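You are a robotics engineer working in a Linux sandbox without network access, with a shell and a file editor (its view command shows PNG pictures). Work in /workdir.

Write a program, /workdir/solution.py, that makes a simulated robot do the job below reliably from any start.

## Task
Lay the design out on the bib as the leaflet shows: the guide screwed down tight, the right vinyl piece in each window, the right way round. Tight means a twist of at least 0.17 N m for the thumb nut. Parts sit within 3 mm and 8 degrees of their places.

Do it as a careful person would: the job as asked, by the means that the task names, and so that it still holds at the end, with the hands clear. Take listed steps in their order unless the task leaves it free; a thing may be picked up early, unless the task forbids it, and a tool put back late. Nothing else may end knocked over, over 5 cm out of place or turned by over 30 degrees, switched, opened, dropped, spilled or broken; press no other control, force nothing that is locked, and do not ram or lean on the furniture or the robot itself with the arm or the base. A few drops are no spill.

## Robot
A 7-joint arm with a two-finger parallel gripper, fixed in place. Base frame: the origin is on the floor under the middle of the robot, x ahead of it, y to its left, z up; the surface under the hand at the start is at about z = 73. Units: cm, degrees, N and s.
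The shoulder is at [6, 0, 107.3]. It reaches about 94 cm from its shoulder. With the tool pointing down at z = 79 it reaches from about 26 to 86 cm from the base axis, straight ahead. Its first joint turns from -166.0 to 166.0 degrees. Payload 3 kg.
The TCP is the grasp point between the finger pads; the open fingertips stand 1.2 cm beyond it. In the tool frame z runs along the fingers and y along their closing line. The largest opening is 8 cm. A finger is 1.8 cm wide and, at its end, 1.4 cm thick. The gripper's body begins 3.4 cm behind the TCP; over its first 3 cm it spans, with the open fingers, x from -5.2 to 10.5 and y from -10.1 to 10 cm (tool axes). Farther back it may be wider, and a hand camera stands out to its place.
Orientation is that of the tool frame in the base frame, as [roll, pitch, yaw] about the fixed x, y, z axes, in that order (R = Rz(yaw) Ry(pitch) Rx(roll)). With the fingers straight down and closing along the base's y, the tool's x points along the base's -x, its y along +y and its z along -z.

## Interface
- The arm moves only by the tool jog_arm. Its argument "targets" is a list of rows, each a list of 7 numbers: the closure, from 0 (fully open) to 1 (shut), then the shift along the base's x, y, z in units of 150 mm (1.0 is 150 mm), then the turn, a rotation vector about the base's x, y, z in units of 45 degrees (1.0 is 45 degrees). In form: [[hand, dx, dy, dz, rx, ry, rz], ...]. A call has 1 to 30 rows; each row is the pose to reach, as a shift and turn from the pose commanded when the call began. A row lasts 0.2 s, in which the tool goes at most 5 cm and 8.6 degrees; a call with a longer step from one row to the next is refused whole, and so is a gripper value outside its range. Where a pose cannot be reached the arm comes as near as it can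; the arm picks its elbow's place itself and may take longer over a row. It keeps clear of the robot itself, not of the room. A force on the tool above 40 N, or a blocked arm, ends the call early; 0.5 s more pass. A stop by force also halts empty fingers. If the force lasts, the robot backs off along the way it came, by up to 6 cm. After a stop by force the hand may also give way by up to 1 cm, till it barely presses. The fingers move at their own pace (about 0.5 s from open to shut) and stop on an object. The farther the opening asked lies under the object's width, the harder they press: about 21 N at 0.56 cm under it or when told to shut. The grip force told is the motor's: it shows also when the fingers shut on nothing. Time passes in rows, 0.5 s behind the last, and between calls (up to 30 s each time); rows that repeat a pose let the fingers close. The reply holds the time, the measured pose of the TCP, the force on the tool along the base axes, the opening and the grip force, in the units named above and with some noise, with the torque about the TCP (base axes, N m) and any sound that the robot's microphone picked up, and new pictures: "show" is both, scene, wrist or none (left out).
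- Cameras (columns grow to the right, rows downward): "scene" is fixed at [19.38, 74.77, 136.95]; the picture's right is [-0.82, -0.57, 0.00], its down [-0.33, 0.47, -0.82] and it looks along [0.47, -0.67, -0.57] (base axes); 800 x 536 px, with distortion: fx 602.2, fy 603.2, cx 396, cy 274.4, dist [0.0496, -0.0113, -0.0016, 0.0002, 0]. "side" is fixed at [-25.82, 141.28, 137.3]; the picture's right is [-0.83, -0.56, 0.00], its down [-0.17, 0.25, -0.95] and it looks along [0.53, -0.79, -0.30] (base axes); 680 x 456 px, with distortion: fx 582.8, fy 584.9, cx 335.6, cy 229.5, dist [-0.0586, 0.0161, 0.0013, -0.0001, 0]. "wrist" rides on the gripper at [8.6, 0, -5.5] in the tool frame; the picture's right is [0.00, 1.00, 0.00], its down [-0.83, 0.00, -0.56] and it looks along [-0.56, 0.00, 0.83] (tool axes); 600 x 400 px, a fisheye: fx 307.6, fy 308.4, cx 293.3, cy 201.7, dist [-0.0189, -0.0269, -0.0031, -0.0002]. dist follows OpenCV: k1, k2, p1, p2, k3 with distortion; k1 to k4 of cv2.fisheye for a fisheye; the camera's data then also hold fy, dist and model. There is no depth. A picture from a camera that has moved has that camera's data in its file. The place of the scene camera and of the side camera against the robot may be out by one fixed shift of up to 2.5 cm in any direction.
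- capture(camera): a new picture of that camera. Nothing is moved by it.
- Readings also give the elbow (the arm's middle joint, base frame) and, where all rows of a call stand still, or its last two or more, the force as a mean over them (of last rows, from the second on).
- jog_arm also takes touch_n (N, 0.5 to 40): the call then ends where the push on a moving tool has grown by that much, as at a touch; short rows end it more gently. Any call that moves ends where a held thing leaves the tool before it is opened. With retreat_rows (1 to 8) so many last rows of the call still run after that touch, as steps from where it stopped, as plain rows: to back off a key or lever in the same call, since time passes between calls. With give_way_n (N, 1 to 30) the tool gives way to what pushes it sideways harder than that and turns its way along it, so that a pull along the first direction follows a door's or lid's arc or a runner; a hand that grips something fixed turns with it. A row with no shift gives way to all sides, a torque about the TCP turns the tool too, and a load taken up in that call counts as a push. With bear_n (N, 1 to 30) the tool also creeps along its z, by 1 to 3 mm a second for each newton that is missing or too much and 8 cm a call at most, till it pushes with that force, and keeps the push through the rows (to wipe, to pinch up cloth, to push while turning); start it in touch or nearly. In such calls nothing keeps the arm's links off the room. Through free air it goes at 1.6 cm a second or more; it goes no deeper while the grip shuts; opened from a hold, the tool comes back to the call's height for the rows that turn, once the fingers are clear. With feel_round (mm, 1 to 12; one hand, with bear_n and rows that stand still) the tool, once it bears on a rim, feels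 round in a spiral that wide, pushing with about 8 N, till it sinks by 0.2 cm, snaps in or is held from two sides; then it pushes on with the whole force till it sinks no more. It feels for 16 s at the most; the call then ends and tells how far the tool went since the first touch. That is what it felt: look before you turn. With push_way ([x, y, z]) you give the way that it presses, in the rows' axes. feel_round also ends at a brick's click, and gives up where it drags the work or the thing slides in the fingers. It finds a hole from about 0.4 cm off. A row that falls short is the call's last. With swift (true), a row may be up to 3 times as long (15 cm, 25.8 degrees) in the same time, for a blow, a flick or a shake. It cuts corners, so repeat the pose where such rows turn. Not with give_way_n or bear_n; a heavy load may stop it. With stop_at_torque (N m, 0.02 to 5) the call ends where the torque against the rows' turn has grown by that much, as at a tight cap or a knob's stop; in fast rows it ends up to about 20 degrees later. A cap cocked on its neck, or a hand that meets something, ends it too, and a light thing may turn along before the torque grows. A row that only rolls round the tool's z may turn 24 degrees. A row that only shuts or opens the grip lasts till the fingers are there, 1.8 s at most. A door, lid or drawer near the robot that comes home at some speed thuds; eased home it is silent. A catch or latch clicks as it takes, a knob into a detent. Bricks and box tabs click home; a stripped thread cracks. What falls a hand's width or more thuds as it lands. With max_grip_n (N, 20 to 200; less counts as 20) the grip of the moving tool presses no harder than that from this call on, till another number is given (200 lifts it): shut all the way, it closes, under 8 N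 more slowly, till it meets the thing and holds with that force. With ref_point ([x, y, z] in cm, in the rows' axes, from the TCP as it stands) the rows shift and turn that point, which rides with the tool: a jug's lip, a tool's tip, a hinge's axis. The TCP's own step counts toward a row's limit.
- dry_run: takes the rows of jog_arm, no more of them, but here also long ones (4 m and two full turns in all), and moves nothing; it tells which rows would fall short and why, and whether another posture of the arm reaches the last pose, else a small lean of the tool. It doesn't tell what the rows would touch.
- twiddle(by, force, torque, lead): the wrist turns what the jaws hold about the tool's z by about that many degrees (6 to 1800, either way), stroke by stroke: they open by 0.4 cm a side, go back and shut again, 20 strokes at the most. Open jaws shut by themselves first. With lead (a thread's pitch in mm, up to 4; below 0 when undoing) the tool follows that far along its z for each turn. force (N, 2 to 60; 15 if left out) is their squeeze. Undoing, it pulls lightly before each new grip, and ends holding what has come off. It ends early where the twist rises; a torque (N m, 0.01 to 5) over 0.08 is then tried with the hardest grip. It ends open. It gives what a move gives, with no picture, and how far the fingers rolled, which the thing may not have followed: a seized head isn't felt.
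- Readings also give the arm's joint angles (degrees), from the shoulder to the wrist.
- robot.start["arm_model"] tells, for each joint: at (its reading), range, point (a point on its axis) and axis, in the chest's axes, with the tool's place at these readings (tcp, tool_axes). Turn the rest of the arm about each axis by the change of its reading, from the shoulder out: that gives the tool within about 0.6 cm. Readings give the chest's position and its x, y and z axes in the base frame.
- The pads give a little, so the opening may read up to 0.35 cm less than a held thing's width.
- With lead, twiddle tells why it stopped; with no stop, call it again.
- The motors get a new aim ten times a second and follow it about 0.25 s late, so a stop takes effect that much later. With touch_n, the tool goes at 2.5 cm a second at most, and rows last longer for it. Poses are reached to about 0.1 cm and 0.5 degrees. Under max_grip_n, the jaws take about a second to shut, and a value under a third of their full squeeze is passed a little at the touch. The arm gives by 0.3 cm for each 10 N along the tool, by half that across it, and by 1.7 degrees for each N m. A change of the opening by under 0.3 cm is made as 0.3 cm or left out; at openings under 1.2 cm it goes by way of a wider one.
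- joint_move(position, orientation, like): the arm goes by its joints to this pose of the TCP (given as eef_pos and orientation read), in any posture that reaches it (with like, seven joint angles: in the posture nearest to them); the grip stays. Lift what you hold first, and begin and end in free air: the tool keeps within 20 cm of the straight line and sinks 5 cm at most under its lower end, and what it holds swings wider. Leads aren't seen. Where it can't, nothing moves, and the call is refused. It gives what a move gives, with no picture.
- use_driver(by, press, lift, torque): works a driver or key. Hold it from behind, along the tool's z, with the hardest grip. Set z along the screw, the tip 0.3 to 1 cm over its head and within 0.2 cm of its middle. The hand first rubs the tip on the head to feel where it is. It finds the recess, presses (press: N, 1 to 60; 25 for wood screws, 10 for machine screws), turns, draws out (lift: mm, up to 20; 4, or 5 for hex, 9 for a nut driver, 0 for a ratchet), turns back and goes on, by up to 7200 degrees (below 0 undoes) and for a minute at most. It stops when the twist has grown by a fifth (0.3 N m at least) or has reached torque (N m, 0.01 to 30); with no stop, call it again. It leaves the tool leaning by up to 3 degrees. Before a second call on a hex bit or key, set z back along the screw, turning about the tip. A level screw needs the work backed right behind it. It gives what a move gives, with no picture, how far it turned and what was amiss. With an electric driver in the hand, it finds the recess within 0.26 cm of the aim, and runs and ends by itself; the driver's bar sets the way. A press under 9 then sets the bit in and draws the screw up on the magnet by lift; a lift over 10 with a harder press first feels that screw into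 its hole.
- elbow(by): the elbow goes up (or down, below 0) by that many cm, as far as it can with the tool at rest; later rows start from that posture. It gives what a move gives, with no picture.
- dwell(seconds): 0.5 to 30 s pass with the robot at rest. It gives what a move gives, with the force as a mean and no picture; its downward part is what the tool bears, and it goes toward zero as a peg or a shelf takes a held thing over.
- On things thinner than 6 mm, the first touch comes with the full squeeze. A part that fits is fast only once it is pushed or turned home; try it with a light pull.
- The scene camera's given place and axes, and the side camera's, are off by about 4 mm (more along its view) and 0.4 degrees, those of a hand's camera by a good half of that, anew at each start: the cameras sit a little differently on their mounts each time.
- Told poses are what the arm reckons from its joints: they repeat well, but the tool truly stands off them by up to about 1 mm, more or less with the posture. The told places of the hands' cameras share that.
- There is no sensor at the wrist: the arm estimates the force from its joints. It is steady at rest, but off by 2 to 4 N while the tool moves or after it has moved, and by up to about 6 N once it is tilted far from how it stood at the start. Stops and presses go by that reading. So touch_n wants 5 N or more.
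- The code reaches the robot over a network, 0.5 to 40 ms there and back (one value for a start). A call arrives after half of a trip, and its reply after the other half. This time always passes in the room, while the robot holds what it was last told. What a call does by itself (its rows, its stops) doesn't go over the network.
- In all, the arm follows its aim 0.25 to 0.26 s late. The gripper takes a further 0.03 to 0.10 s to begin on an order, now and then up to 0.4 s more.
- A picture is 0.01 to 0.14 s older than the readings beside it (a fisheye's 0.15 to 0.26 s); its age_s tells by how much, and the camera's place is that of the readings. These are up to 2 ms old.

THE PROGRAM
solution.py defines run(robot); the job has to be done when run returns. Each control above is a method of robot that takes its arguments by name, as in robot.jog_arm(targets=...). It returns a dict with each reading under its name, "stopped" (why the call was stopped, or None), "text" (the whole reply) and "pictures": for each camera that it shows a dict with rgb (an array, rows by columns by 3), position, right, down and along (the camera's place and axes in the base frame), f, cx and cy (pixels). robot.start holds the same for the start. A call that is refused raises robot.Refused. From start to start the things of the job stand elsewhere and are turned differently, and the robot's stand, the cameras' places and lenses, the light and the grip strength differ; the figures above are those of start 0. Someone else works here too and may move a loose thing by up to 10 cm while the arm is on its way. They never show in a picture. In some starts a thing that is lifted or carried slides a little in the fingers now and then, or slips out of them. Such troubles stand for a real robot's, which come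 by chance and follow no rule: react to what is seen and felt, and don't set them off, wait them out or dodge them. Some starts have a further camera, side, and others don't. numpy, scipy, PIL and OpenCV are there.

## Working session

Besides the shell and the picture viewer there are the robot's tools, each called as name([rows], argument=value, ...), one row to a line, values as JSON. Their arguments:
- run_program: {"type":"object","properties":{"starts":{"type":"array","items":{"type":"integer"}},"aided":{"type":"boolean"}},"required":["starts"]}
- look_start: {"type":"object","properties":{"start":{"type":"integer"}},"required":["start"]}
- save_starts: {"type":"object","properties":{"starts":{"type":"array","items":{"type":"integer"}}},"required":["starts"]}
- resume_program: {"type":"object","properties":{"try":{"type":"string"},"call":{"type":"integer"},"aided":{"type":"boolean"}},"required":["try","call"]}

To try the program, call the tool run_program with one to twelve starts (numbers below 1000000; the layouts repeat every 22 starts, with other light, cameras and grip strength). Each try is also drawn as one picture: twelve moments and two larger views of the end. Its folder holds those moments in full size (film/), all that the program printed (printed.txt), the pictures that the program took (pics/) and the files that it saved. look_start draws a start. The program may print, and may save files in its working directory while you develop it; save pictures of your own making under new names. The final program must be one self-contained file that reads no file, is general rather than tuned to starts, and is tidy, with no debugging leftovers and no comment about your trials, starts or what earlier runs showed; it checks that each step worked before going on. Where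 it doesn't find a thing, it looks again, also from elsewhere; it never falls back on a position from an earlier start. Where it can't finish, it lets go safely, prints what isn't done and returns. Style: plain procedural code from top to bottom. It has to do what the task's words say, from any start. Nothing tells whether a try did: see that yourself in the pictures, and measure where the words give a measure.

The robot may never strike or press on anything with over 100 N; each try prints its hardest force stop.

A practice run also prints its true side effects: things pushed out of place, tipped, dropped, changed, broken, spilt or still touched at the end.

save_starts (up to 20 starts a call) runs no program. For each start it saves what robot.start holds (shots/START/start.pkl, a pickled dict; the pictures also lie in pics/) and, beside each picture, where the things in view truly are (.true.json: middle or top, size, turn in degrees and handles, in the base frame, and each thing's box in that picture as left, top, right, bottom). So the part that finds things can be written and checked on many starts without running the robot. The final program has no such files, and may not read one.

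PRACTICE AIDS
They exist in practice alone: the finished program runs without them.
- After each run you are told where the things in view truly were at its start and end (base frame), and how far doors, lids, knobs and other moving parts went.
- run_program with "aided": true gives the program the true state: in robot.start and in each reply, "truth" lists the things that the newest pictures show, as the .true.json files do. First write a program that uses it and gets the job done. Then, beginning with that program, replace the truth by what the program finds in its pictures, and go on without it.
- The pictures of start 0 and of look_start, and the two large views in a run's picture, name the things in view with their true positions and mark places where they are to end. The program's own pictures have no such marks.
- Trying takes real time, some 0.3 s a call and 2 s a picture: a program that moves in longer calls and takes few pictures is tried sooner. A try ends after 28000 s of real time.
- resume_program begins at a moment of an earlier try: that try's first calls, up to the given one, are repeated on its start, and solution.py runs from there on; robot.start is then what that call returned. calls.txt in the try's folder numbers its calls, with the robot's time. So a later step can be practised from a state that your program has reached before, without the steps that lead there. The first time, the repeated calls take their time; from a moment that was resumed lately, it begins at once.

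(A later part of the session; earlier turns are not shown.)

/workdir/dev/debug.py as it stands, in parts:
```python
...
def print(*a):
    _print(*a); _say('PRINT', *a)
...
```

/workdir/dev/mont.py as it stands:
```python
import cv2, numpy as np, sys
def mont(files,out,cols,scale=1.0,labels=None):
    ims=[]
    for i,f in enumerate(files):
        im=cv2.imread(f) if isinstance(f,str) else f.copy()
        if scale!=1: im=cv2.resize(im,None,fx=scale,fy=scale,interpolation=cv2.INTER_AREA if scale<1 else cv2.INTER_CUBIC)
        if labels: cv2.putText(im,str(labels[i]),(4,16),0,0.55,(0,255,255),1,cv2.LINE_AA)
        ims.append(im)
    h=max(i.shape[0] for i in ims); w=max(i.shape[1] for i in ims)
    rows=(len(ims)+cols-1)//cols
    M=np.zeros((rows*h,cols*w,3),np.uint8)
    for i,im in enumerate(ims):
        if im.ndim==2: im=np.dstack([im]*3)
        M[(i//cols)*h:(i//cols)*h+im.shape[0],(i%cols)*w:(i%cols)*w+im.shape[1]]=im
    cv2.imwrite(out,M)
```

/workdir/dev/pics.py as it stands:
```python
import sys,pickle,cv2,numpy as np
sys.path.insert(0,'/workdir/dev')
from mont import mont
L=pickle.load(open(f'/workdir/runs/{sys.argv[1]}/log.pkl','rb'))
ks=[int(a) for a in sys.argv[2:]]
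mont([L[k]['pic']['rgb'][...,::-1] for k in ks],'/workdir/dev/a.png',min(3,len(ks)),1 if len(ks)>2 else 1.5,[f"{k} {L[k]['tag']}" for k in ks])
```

```bash
cd /workdir && cat > dev/digest.py <<'EOF'
import sys,re,glob
for pat in sys.argv[1:]:
  for f in sorted(glob.glob(f'/workdir/runs/{pat}/trace.txt')):
    L=open(f).read().split('\n'); print('#####',f.split('/')[-2])
    step='';out=[];plans=[];last='';q={}
    for l in L:
        if l.startswith('=='): step=re.sub(r"[(),']",'',' '.join(l.split(' call')[0].split()[1:])).replace('lay_piece ','')
        if l.startswith('#'): last=l.split()[0]
        m=re.match(r'\s+fit (\S+) (\S+) \d q (\S+)',l)
        if m: q.setdefault((m[1],m[2]),[]).append(float(m[3]))
        if 'PLAN' in l:
            t,p=eval(l[l.index('('):]); n=l.split()[1]
            if p or (n not in('nut','guide') and t%180): plans.append(f'{n}:{t}/{p}')
        if l.startswith('PRINT') and 'Done.' not in l or 'TEXT' in l or ('!!' in l and 'pick_up>creep' not in l) or 'LIES' in l and 'False' in l or 'RESEMBLES' in l and 'False' in l or ('STOP' in l and step!='seat_guide'): out.append(f'  [{step} {last}] '+l.strip()[:170])
    print('  plans',' '.join(plans)); print('\n'.join(out[:25]))
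    print('  minq',' '.join(f'{a[:2]}.{b[:7]}={min(v):.2f}' for (a,b),v in q.items() if min(v)<.75))
    print(' ',L[-2][:20], 'snaps',last)
EOF
python dev/digest.py '032_*'; for s in 9 10 15; do sed -n '/PLAN guide/,/== fasten/p' runs/032_start$s/trace.txt | grep -v "measure\|pick_up 2" | cut -c1-170 | sed -n '1p;4,8p;14,20p'; done; grep TW runs/032_start9/trace.txt | cut -c1-200
```

```text
##### 032_start10
  plans guide:210/-21 C:180/-9
  [seat_guide  #21] creep DOWN STOP [0.04 0.07 0.67] [ 0.07 -0.19 -0.21] None
  [fasten -10.2 -5.8 #34] !! call 129 fasten>put>creep>creep stopped in row 9: the force on the tool changed by as much a [-0.02  0.04 -0.03] [2.87, 0.12, -2.15] w 2.36 [-17.8   4. ]
  [fasten -10.2 -5.8 #34] creep DOWN STOP [-0.02  0.04 -0.03] [0.13 0.11 0.06] [2.87, 0.12, -2.15]
  [fasten 10.2 -5.8 #46] !! call 191 fasten>put>creep>creep stopped in row 7: the force on the tool changed by as much a [ 0.   -0.05  0.59] None w 2.4 [-20.7   4.4]
  [fasten 10.2 -5.8 #46] creep DOWN STOP [ 0.   -0.05  0.59] [-0.37 -0.22 -0.03] None
  [fasten 10.2 -5.8 #47] !! call 195 fasten>put>creep>creep stopped in row 8: the force on the tool changed by as much a [ 0.04 -0.01  0.49] None w 2.4 [-20.3   4.4]
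  [fasten 10.2 -5.8 #47] creep DOWN STOP [ 0.04 -0.01  0.49] [ 0.01  0.18 -0.04] None
  [fasten 10.2 -5.8 #48] !! call 199 fasten>put>creep>creep stopped in row 9: the force on the tool changed by as much a [ 0.01 -0.    0.02] [0.8, 1.31, 0.62] w 2.39 [-21.4   3.7]
  [fasten 10.2 -5.8 #48] creep DOWN STOP [ 0.01 -0.    0.02] [0.03 0.16 0.17] [0.8, 1.31, 0.62]
  [heart #112] !! call 459 lay_piece>put>creep>creep stopped in row 6: the force on the tool changed by as much a [0.11 0.07 0.29] [-1.6, 0.6, 5.85] w 0.04 [-17.6 143.4]
  [heart #112] creep DOWN STOP [0.11 0.07 0.29] [ 0.19 -0.06  0.09] [-1.6, 0.6, 5.85]
  minq nu.find_st=0.15 nu.check_h=0.15
  END clock 1287.3 mou snaps #127
##### 032_start15
  plans guide:180/-9 L:180/6 heart:165/18
  [seat_guide  #21] creep DOWN STOP [ 0.06 -0.02  0.7 ] [-0.11 -0.4   0.25] None
  [fasten -10.2 -5.8 #34] !! call 129 fasten>put>creep>creep stopped in row 9: the force on the tool changed by as much a [ 0.04  0.   -0.01] [2.21, 0.14, -0.71] w 2.38 [-18.5   3.4]
  [fasten -10.2 -5.8 #34] creep DOWN STOP [ 0.04  0.   -0.01] [-0.32 -0.07 -0.06] [2.21, 0.14, -0.71]
  [fasten 10.2 -5.8 #46] !! call 191 fasten>put>creep>creep stopped in row 10: the force on the tool changed by as much  [0.01 0.   0.01] [1.38, -0.72, 2.12] w 2.4 [-22.6   4. ]
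  [fasten 10.2 -5.8 #46] creep DOWN STOP [0.01 0.   0.01] [ 0.26  0.3  -0.09] [1.38, -0.72, 2.12]
  [heart #110] !! call 448 lay_piece>put>creep>creep stopped in row 6: the force on the tool changed by as much a [0.08 0.02 0.41] None w 0.03 [-19.   43.8]
  [heart #110] creep DOWN STOP [0.08 0.02 0.41] [ 0.05 -0.1   0.04] None
  minq ji.seat_gu=0.62 nu.find_st=0.15 nu.measure=0.72 nu.check_h=0.15
  END clock 1279.2 mou snaps #125
##### 032_start9
  plans nut:20/6 Y:0/3 flower:210/-39
  [seat_guide  #21] creep DOWN STOP [0.03 0.03 0.7 ] [-0.   -0.1  -0.14] None
  [fasten 10.2 -5.8 #46] !! call 187 fasten>put>creep>creep stopped in row 9: the force on the tool changed by as much a [ 0.   -0.03 -0.  ] [-0.77, -1.04, 0.14] w 2.36 [-36.1   1.8]
  [fasten 10.2 -5.8 #46] creep DOWN STOP [ 0.   -0.03 -0.  ] [0.17 0.25 0.03] [-0.77, -1.04, 0.14]
  [review  #122] !! call 496 review>inspect>look_at>travel>move None [-0.09 -0.09  0.09] [-1.41, 0.07, -0.31] w 7.96 [-25.4  52.2]
  minq ji.seat_gu=0.69 nu.find_st=0.17
  END clock 1278.4 mou snaps #124
  PLAN guide (180, 0)
  !! call 77 seat_guide>pick_up>creep>creep stopped in row 18: the force on the tool changed by as much  [0.03 0.03 0.7 ] None w 3.4 [-2.4 76.5]
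  creep DOWN STOP [0.03 0.03 0.7 ] [-0.   -0.1  -0.14] None
#22 call 80 seat_guide>pick_up>check_hold [  72.71   37.81   76.59 -179.8     0.1   177.9 ] w 1.8 q3 -13.9
     fit guide check_hold 1 q 0.95 [ -0.03   6.79   1.19 179.91   0.28  -0.32] d [-0.09 -0.01 -0.01] [-0.09  0.08 -0.18]
#23 call 83 seat_guide>check_hold [  62.06   -4.96   84.    180.      0.   -171.5 ] w 1.8 q3 -18.9
#25 call 88 seat_guide>put>check_hold [  62.11   -5.04   79.46  180.      0.   -171.5 ] w 1.8 q3 -17.4
     fit guide check_hold 1 q 0.96 [  -0.03    6.79    1.21 -179.97    0.28   -0.34] d [ 0. -0.  0.] [ 0.02 -0.03  0.01]
  creep   [-0.01  0.04  0.04] [-0.1  -0.24 -0.19] [-0.93, -0.22, -1.53]
  creep DOWN  [-0.02 -0.05 -0.01] [ 0.27  0.02 -0.19] [-2.17, -0.64, -1.0]
#26 call 96 seat_guide>look_at [  62.91    1.83   88.02  180.    -10.   -177.9 ] w 7.99 q3 -20.4
== fasten ((-10.2, -5.8),) call 96 clock 178.2
  PLAN guide (210, -21)
  !! call 81 seat_guide>pick_up>creep>creep stopped in row 18: the force on the tool changed by as much  [0.04 0.07 0.67] None w 3.44 [ -0.1 113.8]
  creep DOWN STOP [0.04 0.07 0.67] [ 0.07 -0.19 -0.21] None
#22 call 84 seat_guide>pick_up>check_hold [  72.1    53.17   76.81 -179.8   -21.2    22.  ] w 2.1 q3 9.1
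     fit guide check_hold 1 q 1.00 [ -3.21   5.89   0.28 169.13 -18.34  31.72] d [0.05 0.02 0.03] [ 0.24 -0.02 -0.29]
#23 call 87 seat_guide>check_hold [ 75.91  11.68  84.23 179.6  -21.2  -57.8 ] w 2.1 q3 -14.7
#25 call 92 seat_guide>put>check_hold [ 75.96  11.68  79.74 179.6  -21.2  -57.8 ] w 2.1 q3 -15.4
     fit guide check_hold 1 q 1.00 [ -3.22   5.89   0.31 169.15 -18.24  31.66] d [-0. -0.  0.] [ 0.02  0.04 -0.01]
  creep   [-0.04  0.02 -0.03] [ 0.28 -0.01 -0.  ] [2.27, 1.65, -0.43]
  creep DOWN  [0.   0.   0.03] [0.23 0.07 0.06] [2.28, 1.31, -0.66]
#26 call 100 seat_guide>look_at [  71.68   11.5    87.96 -179.9   -10.2  -170.2 ] w 7.96 q3 -24.4
== fasten ((-10.2, -5.8),) call 100 clock 191.0
  PLAN guide (180, -9)
  !! call 81 seat_guide>pick_up>creep>creep stopped in row 20: the force on the tool changed by as much  [ 0.06 -0.02  0.7 ] None w 3.4 [-0.9 90.6]
  creep DOWN STOP [ 0.06 -0.02  0.7 ] [-0.11 -0.4   0.25] None
#22 call 84 seat_guide>pick_up>check_hold [ 68.07  51.07  76.59 180.    -9.4   -1.7 ] w 1.8 q3 7.4
     fit guide check_hold 1 q 0.92 [  -0.06    6.8     1.38 -179.8    -9.65    0.19] d [ 0.07 -0.    0.05] [ 0.24 -0.25 -0.05]
#23 call 87 seat_guide>check_hold [ 75.65   9.4   83.99 179.6   -9.7  -91.3 ] w 1.8 q3 -12.4
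#25 call 92 seat_guide>put>check_hold [ 75.67   9.39  79.54 179.9   -9.7  -91.4 ] w 1.8 q3 -11.6
     fit guide check_hold 1 q 0.96 [  -0.06    6.79    1.39 -179.87   -9.63    0.17] d [-0. -0.  0.] [ 0.02 -0.01  0.01]
  creep   [-0.06  0.02 -0.08] [-0.07 -0.06  0.09] [1.09, -1.23, 1.49]
  creep DOWN  [0.03 0.02 0.02] [-0.07 -0.06  0.09] [1.79, -1.03, 0.96]
#26 call 100 seat_guide>look_at [  70.81    9.38   88.68  179.7    -9.9  -171.4 ] w 8.0 q3 -21.7
== fasten ((-10.2, -5.8),) call 100 clock 192.3
  TW [1080.0, None, [70.34, 8.99, 77.51], [32.9, 47.3, -26.9, 100.6, 31.4, 40.4, 116.8], 3.78]
  TW after (1800, 0.19) False [12.2, 40.1, -4.3, 103.9, 3.8, 35.7, -25.5]
  TW [1050.0, None, [70.31, 9.09, 77.37], [31.2, 46.3, -24.4, 101.8, 28.2, 37.5, 110.5], 3.82]
  TW after (1800, 0.19) False [2.8, 40.5, 5.4, 103.1, -4.8, 36.7, -26.0]
  TW [48.0, 'the twist at the wrist rose to the torque asked for', [70.33, 9.02, 77.85], [2.7, 42.3, 5.5, 102.8, -6.6, 35.0, -27.5], 3.76]
  TW after (1800, 0.19) True [-0.6, 40.1, 9.1, 103.5, -10.0, 37.0, -42.8]
  TW [17.0, 'the twist at the wrist rose to the torque asked for', [70.34, 9.05, 77.71], [3.1, 42.4, 5.1, 102.7, -5.9, 35.0, -25.6], 3.78]
  TW after (60, 0.26) True [-0.6, 40.3, 9.1, 103.3, -9.8, 37.0, -42.5]
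  TW [1090.0, None, [50.18, 5.96, 77.55], [40.4, 24.6, -25.9, 143.6, 39.0, 17.4, 117.0], 3.78]
  TW after (1800, 0.19) False [23.9, 18.2, -13.6, 146.1, 13.4, 17.2, -21.5]
  TW [1060.0, None, [50.19, 5.99, 77.42], [43.7, 25.7, -28.6, 143.1, 41.9, 18.4, 118.2], 3.78]
  TW after (1800, 0.19) False [30.4, 19.2, -18.8, 145.9, 20.1, 16.9, -22.8]
  TW [28.0, 'the twist at the wrist rose to the torque asked for', [50.12, 5.94, 77.71], [18.2, 21.1, -8.1, 145.8, 13.1, 13.6, -50.4], 3.78]
  TW after (1800, 0.19) True [20.3, 17.5, -10.5, 146.6, 11.8, 16.3, -45.8]
  TW [60.0, None, [50.15, 5.99, 77.61], [26.5, 22.0, -14.5, 145.1, 22.1, 14.5, 6.8], 3.78]
  TW after (60, 0.26) False [16.0, 17.6, -6.9, 146.5, 7.6, 16.4, -36.5]
```

View /workdir/runs/032_start10/film.png

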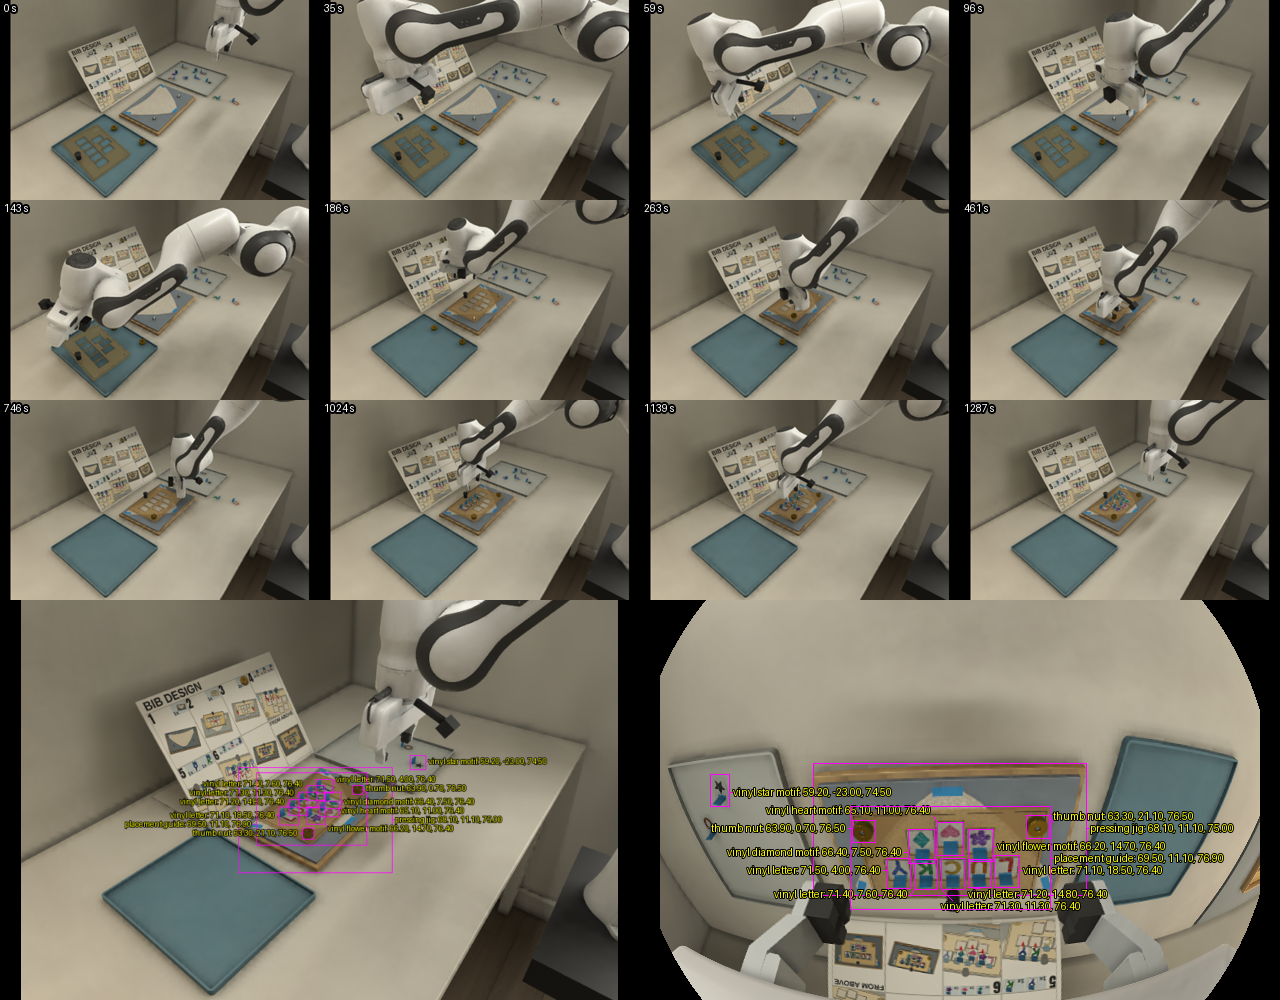

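```bash
cd /workdir && sed -n '/^#43 /,/^#49 /p' runs/032_start10/trace.txt | cut -c1-170 | awk '/check_hold 1/{n++; if(n>3) next} !/check_hold 1/{n=0} {print}'; sed -n '/^#110 /,/^#114 /p' runs/032_start10/trace.txt | cut -c1-170;  sed -n '/^#108 /,/^#112 /p' runs/032_start15/trace.txt | cut -c1-170; python dev/pics.py 032_start10 45 46 47 48 112 113
```

```text
#43 call 179 fasten>pick_up [  59.16   33.77   77.64 -179.9    -0.4   -89.8 ] w 3.31 q3 17.0
     fit nut_o measure 1 q 0.92 [59.13 33.77 73.57  1.6  -1.05  0.33] d [-0.07 -0.08  0.03] [-1.49  2.24  0.09]
     fit nut_o pick_up 2 q 0.90 [59.14 33.83 73.53  2.18 -1.25  0.74] d [-0.06 -0.02 -0.01] [-0.92  2.04  0.53]
  creep DOWN  [-0.06  0.05  0.01] [-0.    0.2  -0.04] [1.64, 0.36, -0.99]
#44 call 184 fasten>pick_up>check_hold [ 59.11  33.84  76.57 179.8    0.   -89.3 ] w 2.4 q3 17.0
     fit nut_o check_hold 1 q 0.75 [  -0.13   -0.      1.69 -176.95    0.73  -90.01] d [-0.17  0.    0.08] [ 0.53 -3.05  0.01]
     fit nut_o check_hold 1 q 0.75 [  -0.13   -0.      1.69 -176.87    0.69  -90.01] d [-0.18  0.    0.09] [ 0.49 -3.13  0.01]
     fit nut_o check_hold 1 q 0.77 [  0.13   0.     1.53 179.19  -0.35 -90.04] d [-0.03  0.   -0.07] [-0.55 -3.19  0.02]
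#45 call 187 fasten>put>check_hold [  63.93    0.58   80.91  179.6    -3.4  -137.9 ] w 2.4 q3 5.7
     fit nut_o check_hold 1 q 0.75 [  -0.24    0.      1.75 -176.49    0.5   -90.01] d [-0.08  0.    0.04] [-0.13 -0.1  -0.01]
     fit nut_o check_hold 1 q 0.75 [  -0.24    0.      1.75 -176.49    0.51  -90.01] d [-0.08  0.    0.04] [-0.13 -0.1  -0.01]
     fit nut_o check_hold 1 q 0.69 [  -0.12    0.01    1.69 -178.09    0.43  -90.03] d [-0.08  0.01 -0.03] [-0.21 -2.5  -0.  ]
  creep   [ 0.   -0.02 -0.04] [ 0.11 -0.1   0.15] [2.38, -0.52, -0.69]
#46 call 189 fasten>put>check_hold [  63.98    0.68   79.29  179.9     0.9  -138.1 ] w 2.4 q3 5.9
     fit nut_o check_hold 1 q 0.83 [  -0.08    0.      1.66 -177.59    0.73  -90.02] d [-0.15  0.    0.09] [ 0.64 -3.17  0.01]
     fit guide remeasure_guide 1 q 0.85 [ 69.42  11.11  75.82   0.01   0.01 -88.24] d [-0.02 -0.01 -0.  ] [ 0.01 -0.   -0.04]
  creep   [ 0.03 -0.02 -0.02] [ 0.2  -0.11  0.05] [1.58, -1.35, -1.44]
  !! call 191 fasten>put>creep>creep stopped in row 7: the force on the tool changed by as much a [ 0.   -0.05  0.59] None w 2.4 [-20.7   4.4]
  creep DOWN STOP [ 0.   -0.05  0.59] [-0.37 -0.22 -0.03] None
  creep   [-0.04  0.06 -0.04] [0.06 0.04 0.05] [2.3, -0.79, -0.49]
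#47 call 193 fasten>put>check_hold [  63.89    0.7    79.38  179.2    -2.4  -138.2 ] w 2.4 q3 4.7
     fit nut_o check_hold 1 q 0.71 [  -0.12   -0.01    1.68 -176.8     1.17  -89.99] d [-0.04 -0.01  0.02] [ 0.44 -0.78  0.02]
     fit nut_o check_hold 1 q 0.71 [  -0.12   -0.01    1.68 -176.8     1.14  -89.99] d [-0.04 -0.01  0.02] [ 0.42 -0.78  0.02]
     fit nut_o check_hold 1 q 0.73 [  -0.09   -0.01    1.67 -177.02    1.13  -90.  ] d [-0.13 -0.01 -0.  ] [ 0.41 -4.57 -0.  ]
     fit guide remeasure_guide 1 q 0.87 [ 69.41  11.13  75.84   0.02  -0.02 -88.21] d [-0.01  0.02  0.02] [-0.02 -0.02  0.03]
  creep   [ 0.   -0.02  0.03] [ 0.01  0.18 -0.04] [0.94, -0.45, -0.49]
  !! call 195 fasten>put>creep>creep stopped in row 8: the force on the tool changed by as much a [ 0.04 -0.01  0.49] None w 2.4 [-20.3   4.4]
  creep DOWN STOP [ 0.04 -0.01  0.49] [ 0.01  0.18 -0.04] None
  creep   [-0.    0.03  0.01] [ 0.01  0.18 -0.04] [0.59, 0.33, 0.03]
#48 call 197 fasten>put>check_hold [  63.87    0.63   79.52  178.6    -3.7  -138.2 ] w 2.4 q3 4.5
     fit nut_o check_hold 1 q 0.73 [  -0.19    0.01    1.72 -176.04    0.95  -89.98] d [ 0.01  0.02 -0.01] [-0.32 -0.39 -0.02]
     fit nut_o check_hold 1 q 0.71 [  -0.19    0.01    1.72 -176.03    0.94  -89.98] d [ 0.01  0.02 -0.01] [-0.33 -0.4  -0.02]
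     fit nut_o check_hold 1 q 0.69 [  -0.15    0.01    1.7  -176.39    0.96  -89.99] d [-0.08  0.02 -0.04] [-0.31 -4.04 -0.02]
     fit guide remeasure_guide 1 q 0.90 [ 69.45  11.12  75.82   0.01  -0.01 -88.2 ] d [ 0.03 -0.01 -0.02] [-0.01 -0.01  0.01]
  creep   [-0.06  0.03 -0.02] [-0.01 -0.55  0.06] [0.53, 0.85, 0.27]
  !! call 199 fasten>put>creep>creep stopped in row 9: the force on the tool changed by as much a [ 0.01 -0.    0.02] [0.8, 1.31, 0.62] w 2.39 [-21.4   3.7]
  creep DOWN STOP [ 0.01 -0.    0.02] [0.03 0.16 0.17] [0.8, 1.31, 0.62]
#49 call 205 fasten>find_stud>inspect>look_at [ 63.46   3.49  83.5  180.    -3.8  -79.6 ] w 7.96 q3 14.8
#110 call 450 lay_piece>pick_up>check_hold [  71.26  -18.6    77.21 -179.9     0.   -120.  ] w 0.04 q3 -5.7
     fit piece check_hold 1 q 1.00 [  -0.03   -1.73    2.21  179.9    -0.28 -179.95] d [-0.07  0.01  0.09] [ 0.2   0.28 -0.27]
  POSTURE elbow [42.0, 40.3, -32.5, 109.8, 32.7, 39.4, 77.9]
#111 call 455 lay_piece>put>check_hold [ 66.86  11.05  79.98 180.     0.3   91.7 ] w 0.04 q3 -14.3
     fit piece check_hold 1 q 0.94 [   0.03   -1.73    2.18  179.32   -1.92 -179.54] d [ 0.06  0.   -0.04] [0.57 1.64 0.39]
  creep   [ 0.05 -0.05 -0.03] [ 0.33 -0.12 -0.48] [-1.14, -0.72, -1.75]
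#112 call 457 lay_piece>put>check_hold [ 66.89  11.06  78.43 179.2    1.6   91.7 ] w 0.04 q3 -14.7
     fit piece check_hold 1 q 0.94 [  -0.12   -1.74    2.3   179.76   -0.28 -179.55] d [-0.14 -0.01  0.12] [-0.43 -1.64  0.  ]
     fit guide remeasure_guide 1 q 0.88 [ 69.45  11.13  75.8    0.04  -0.02 -88.24] d [ 0.01  0.   -0.01] [-0.02 -0.04  0.  ]
  creep   [-0.1   0.02  0.01] [-0.51  0.01 -0.01] [-0.08, 0.68, -0.79]
  !! call 459 lay_piece>put>creep>creep stopped in row 6: the force on the tool changed by as much a [0.11 0.07 0.29] [-1.6, 0.6, 5.85] w 0.04 [-17.6 143.4]
  creep DOWN STOP [0.11 0.07 0.29] [ 0.19 -0.06  0.09] [-1.6, 0.6, 5.85]
  creep   [ 0.03 -0.04 -0.04] [ 0.19 -0.06 -0.01] [1.24, 0.03, -1.86]
#113 call 461 lay_piece>put>check_hold [ 66.9   11.15  78.52 179.7    0.1   92.2 ] w 0.04 q3 -13.4
     fit piece check_hold 1 q 0.98 [  -0.05   -1.73    2.24  179.81   -0.84 -179.81] d [ 0.06  0.01 -0.06] [-0.05  0.56 -0.26]
     fit guide remeasure_guide 1 q 0.89 [ 69.44  11.15  75.82   0.04  -0.03 -88.28] d [-0.    0.02  0.02] [-0.02 -0.04 -0.04]
  creep   [-0.01  0.    0.08] [ 0.04 -0.01 -0.1 ] [0.9, -0.56, -3.03]
  creep DOWN  [ 0.01 -0.01 -0.04] [ 0.04 -0.01 -0.1 ] [2.06, -0.59, 0.62]
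#114 call 466 lay_piece [ 66.86  11.13  80.08 179.8    0.8   92.3 ] w 0.68 q3 -14.6
#108 call 440 lay_piece>pick_up>check_hold [  81.82  -30.09   77.18 -179.8    17.9  -141.5 ] w 0.03 q3 -1.4
     fit piece check_hold 1 q 0.91 [   0.41    1.73    2.27 -179.52   17.52    0.43] d [ 0.12 -0.01 -0.07] [ 0.44 -0.38 -0.09]
#109 call 444 lay_piece>put>check_hold [ 66.2    9.32  79.97 179.2   17.6  -91.4 ] w 0.03 q3 15.0
     fit piece check_hold 1 q 0.90 [   0.45    1.73    2.24 -179.39   17.32    0.9 ] d [ 0.04 -0.   -0.03] [ 0.13 -0.2   0.44]
  creep   [ 0.02 -0.03  0.  ] [0.28 0.33 0.34] [0.9, 0.19, 2.86]
#110 call 446 lay_piece>put>check_hold [ 66.18   9.3   78.4  179.3   17.6  -90.9 ] w 0.03 q3 13.6
     fit piece check_hold 1 q 0.99 [   0.45    1.73    2.23 -179.65   17.75    0.49] d [ 0. -0. -0.] [-0.25  0.42 -0.34]
     fit guide remeasure_guide 1 q 0.81 [ 68.73   9.45  75.71  -0.1    0.05 -91.87] d [ 0.01 -0.    0.03] [0.05 0.1  0.02]
  creep   [0.02 0.08 0.05] [-0.15 -0.   -0.03] [1.66, 0.1, 2.95]
  !! call 448 lay_piece>put>creep>creep stopped in row 6: the force on the tool changed by as much a [0.08 0.02 0.41] None w 0.03 [-19.   43.8]
  creep DOWN STOP [0.08 0.02 0.41] [ 0.05 -0.1   0.04] None
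  creep   [-0.01  0.01 -0.03] [-0.05 -0.1   0.04] [2.02, -0.96, 1.08]
#111 call 450 lay_piece>put>check_hold [ 66.15   9.31  78.39 179.9   17.7  -91.4 ] w 0.03 q3 14.1
     fit piece check_hold 1 q 0.99 [   0.45    1.73    2.24 -179.66   17.74    0.43] d [-0. -0.  0.] [-0.01 -0.01 -0.06]
     fit guide remeasure_guide 1 q 0.87 [ 68.74   9.45  75.71  -0.15  -0.   -91.86] d [ 0.01 -0.   -0.01] [0.   0.15 0.01]
  creep   [-0.03 -0.    0.01] [-0.04 -0.11  0.09] [2.62, -0.29, 2.31]
  creep DOWN  [ 0.   -0.01  0.01] [-0.04 -0.11  0.09] [2.61, 0.13, 3.82]
#112 call 455 lay_piece [ 66.19   9.19  80.07 179.6   18.1  -91.5 ] w 0.65 q3 14.5
```

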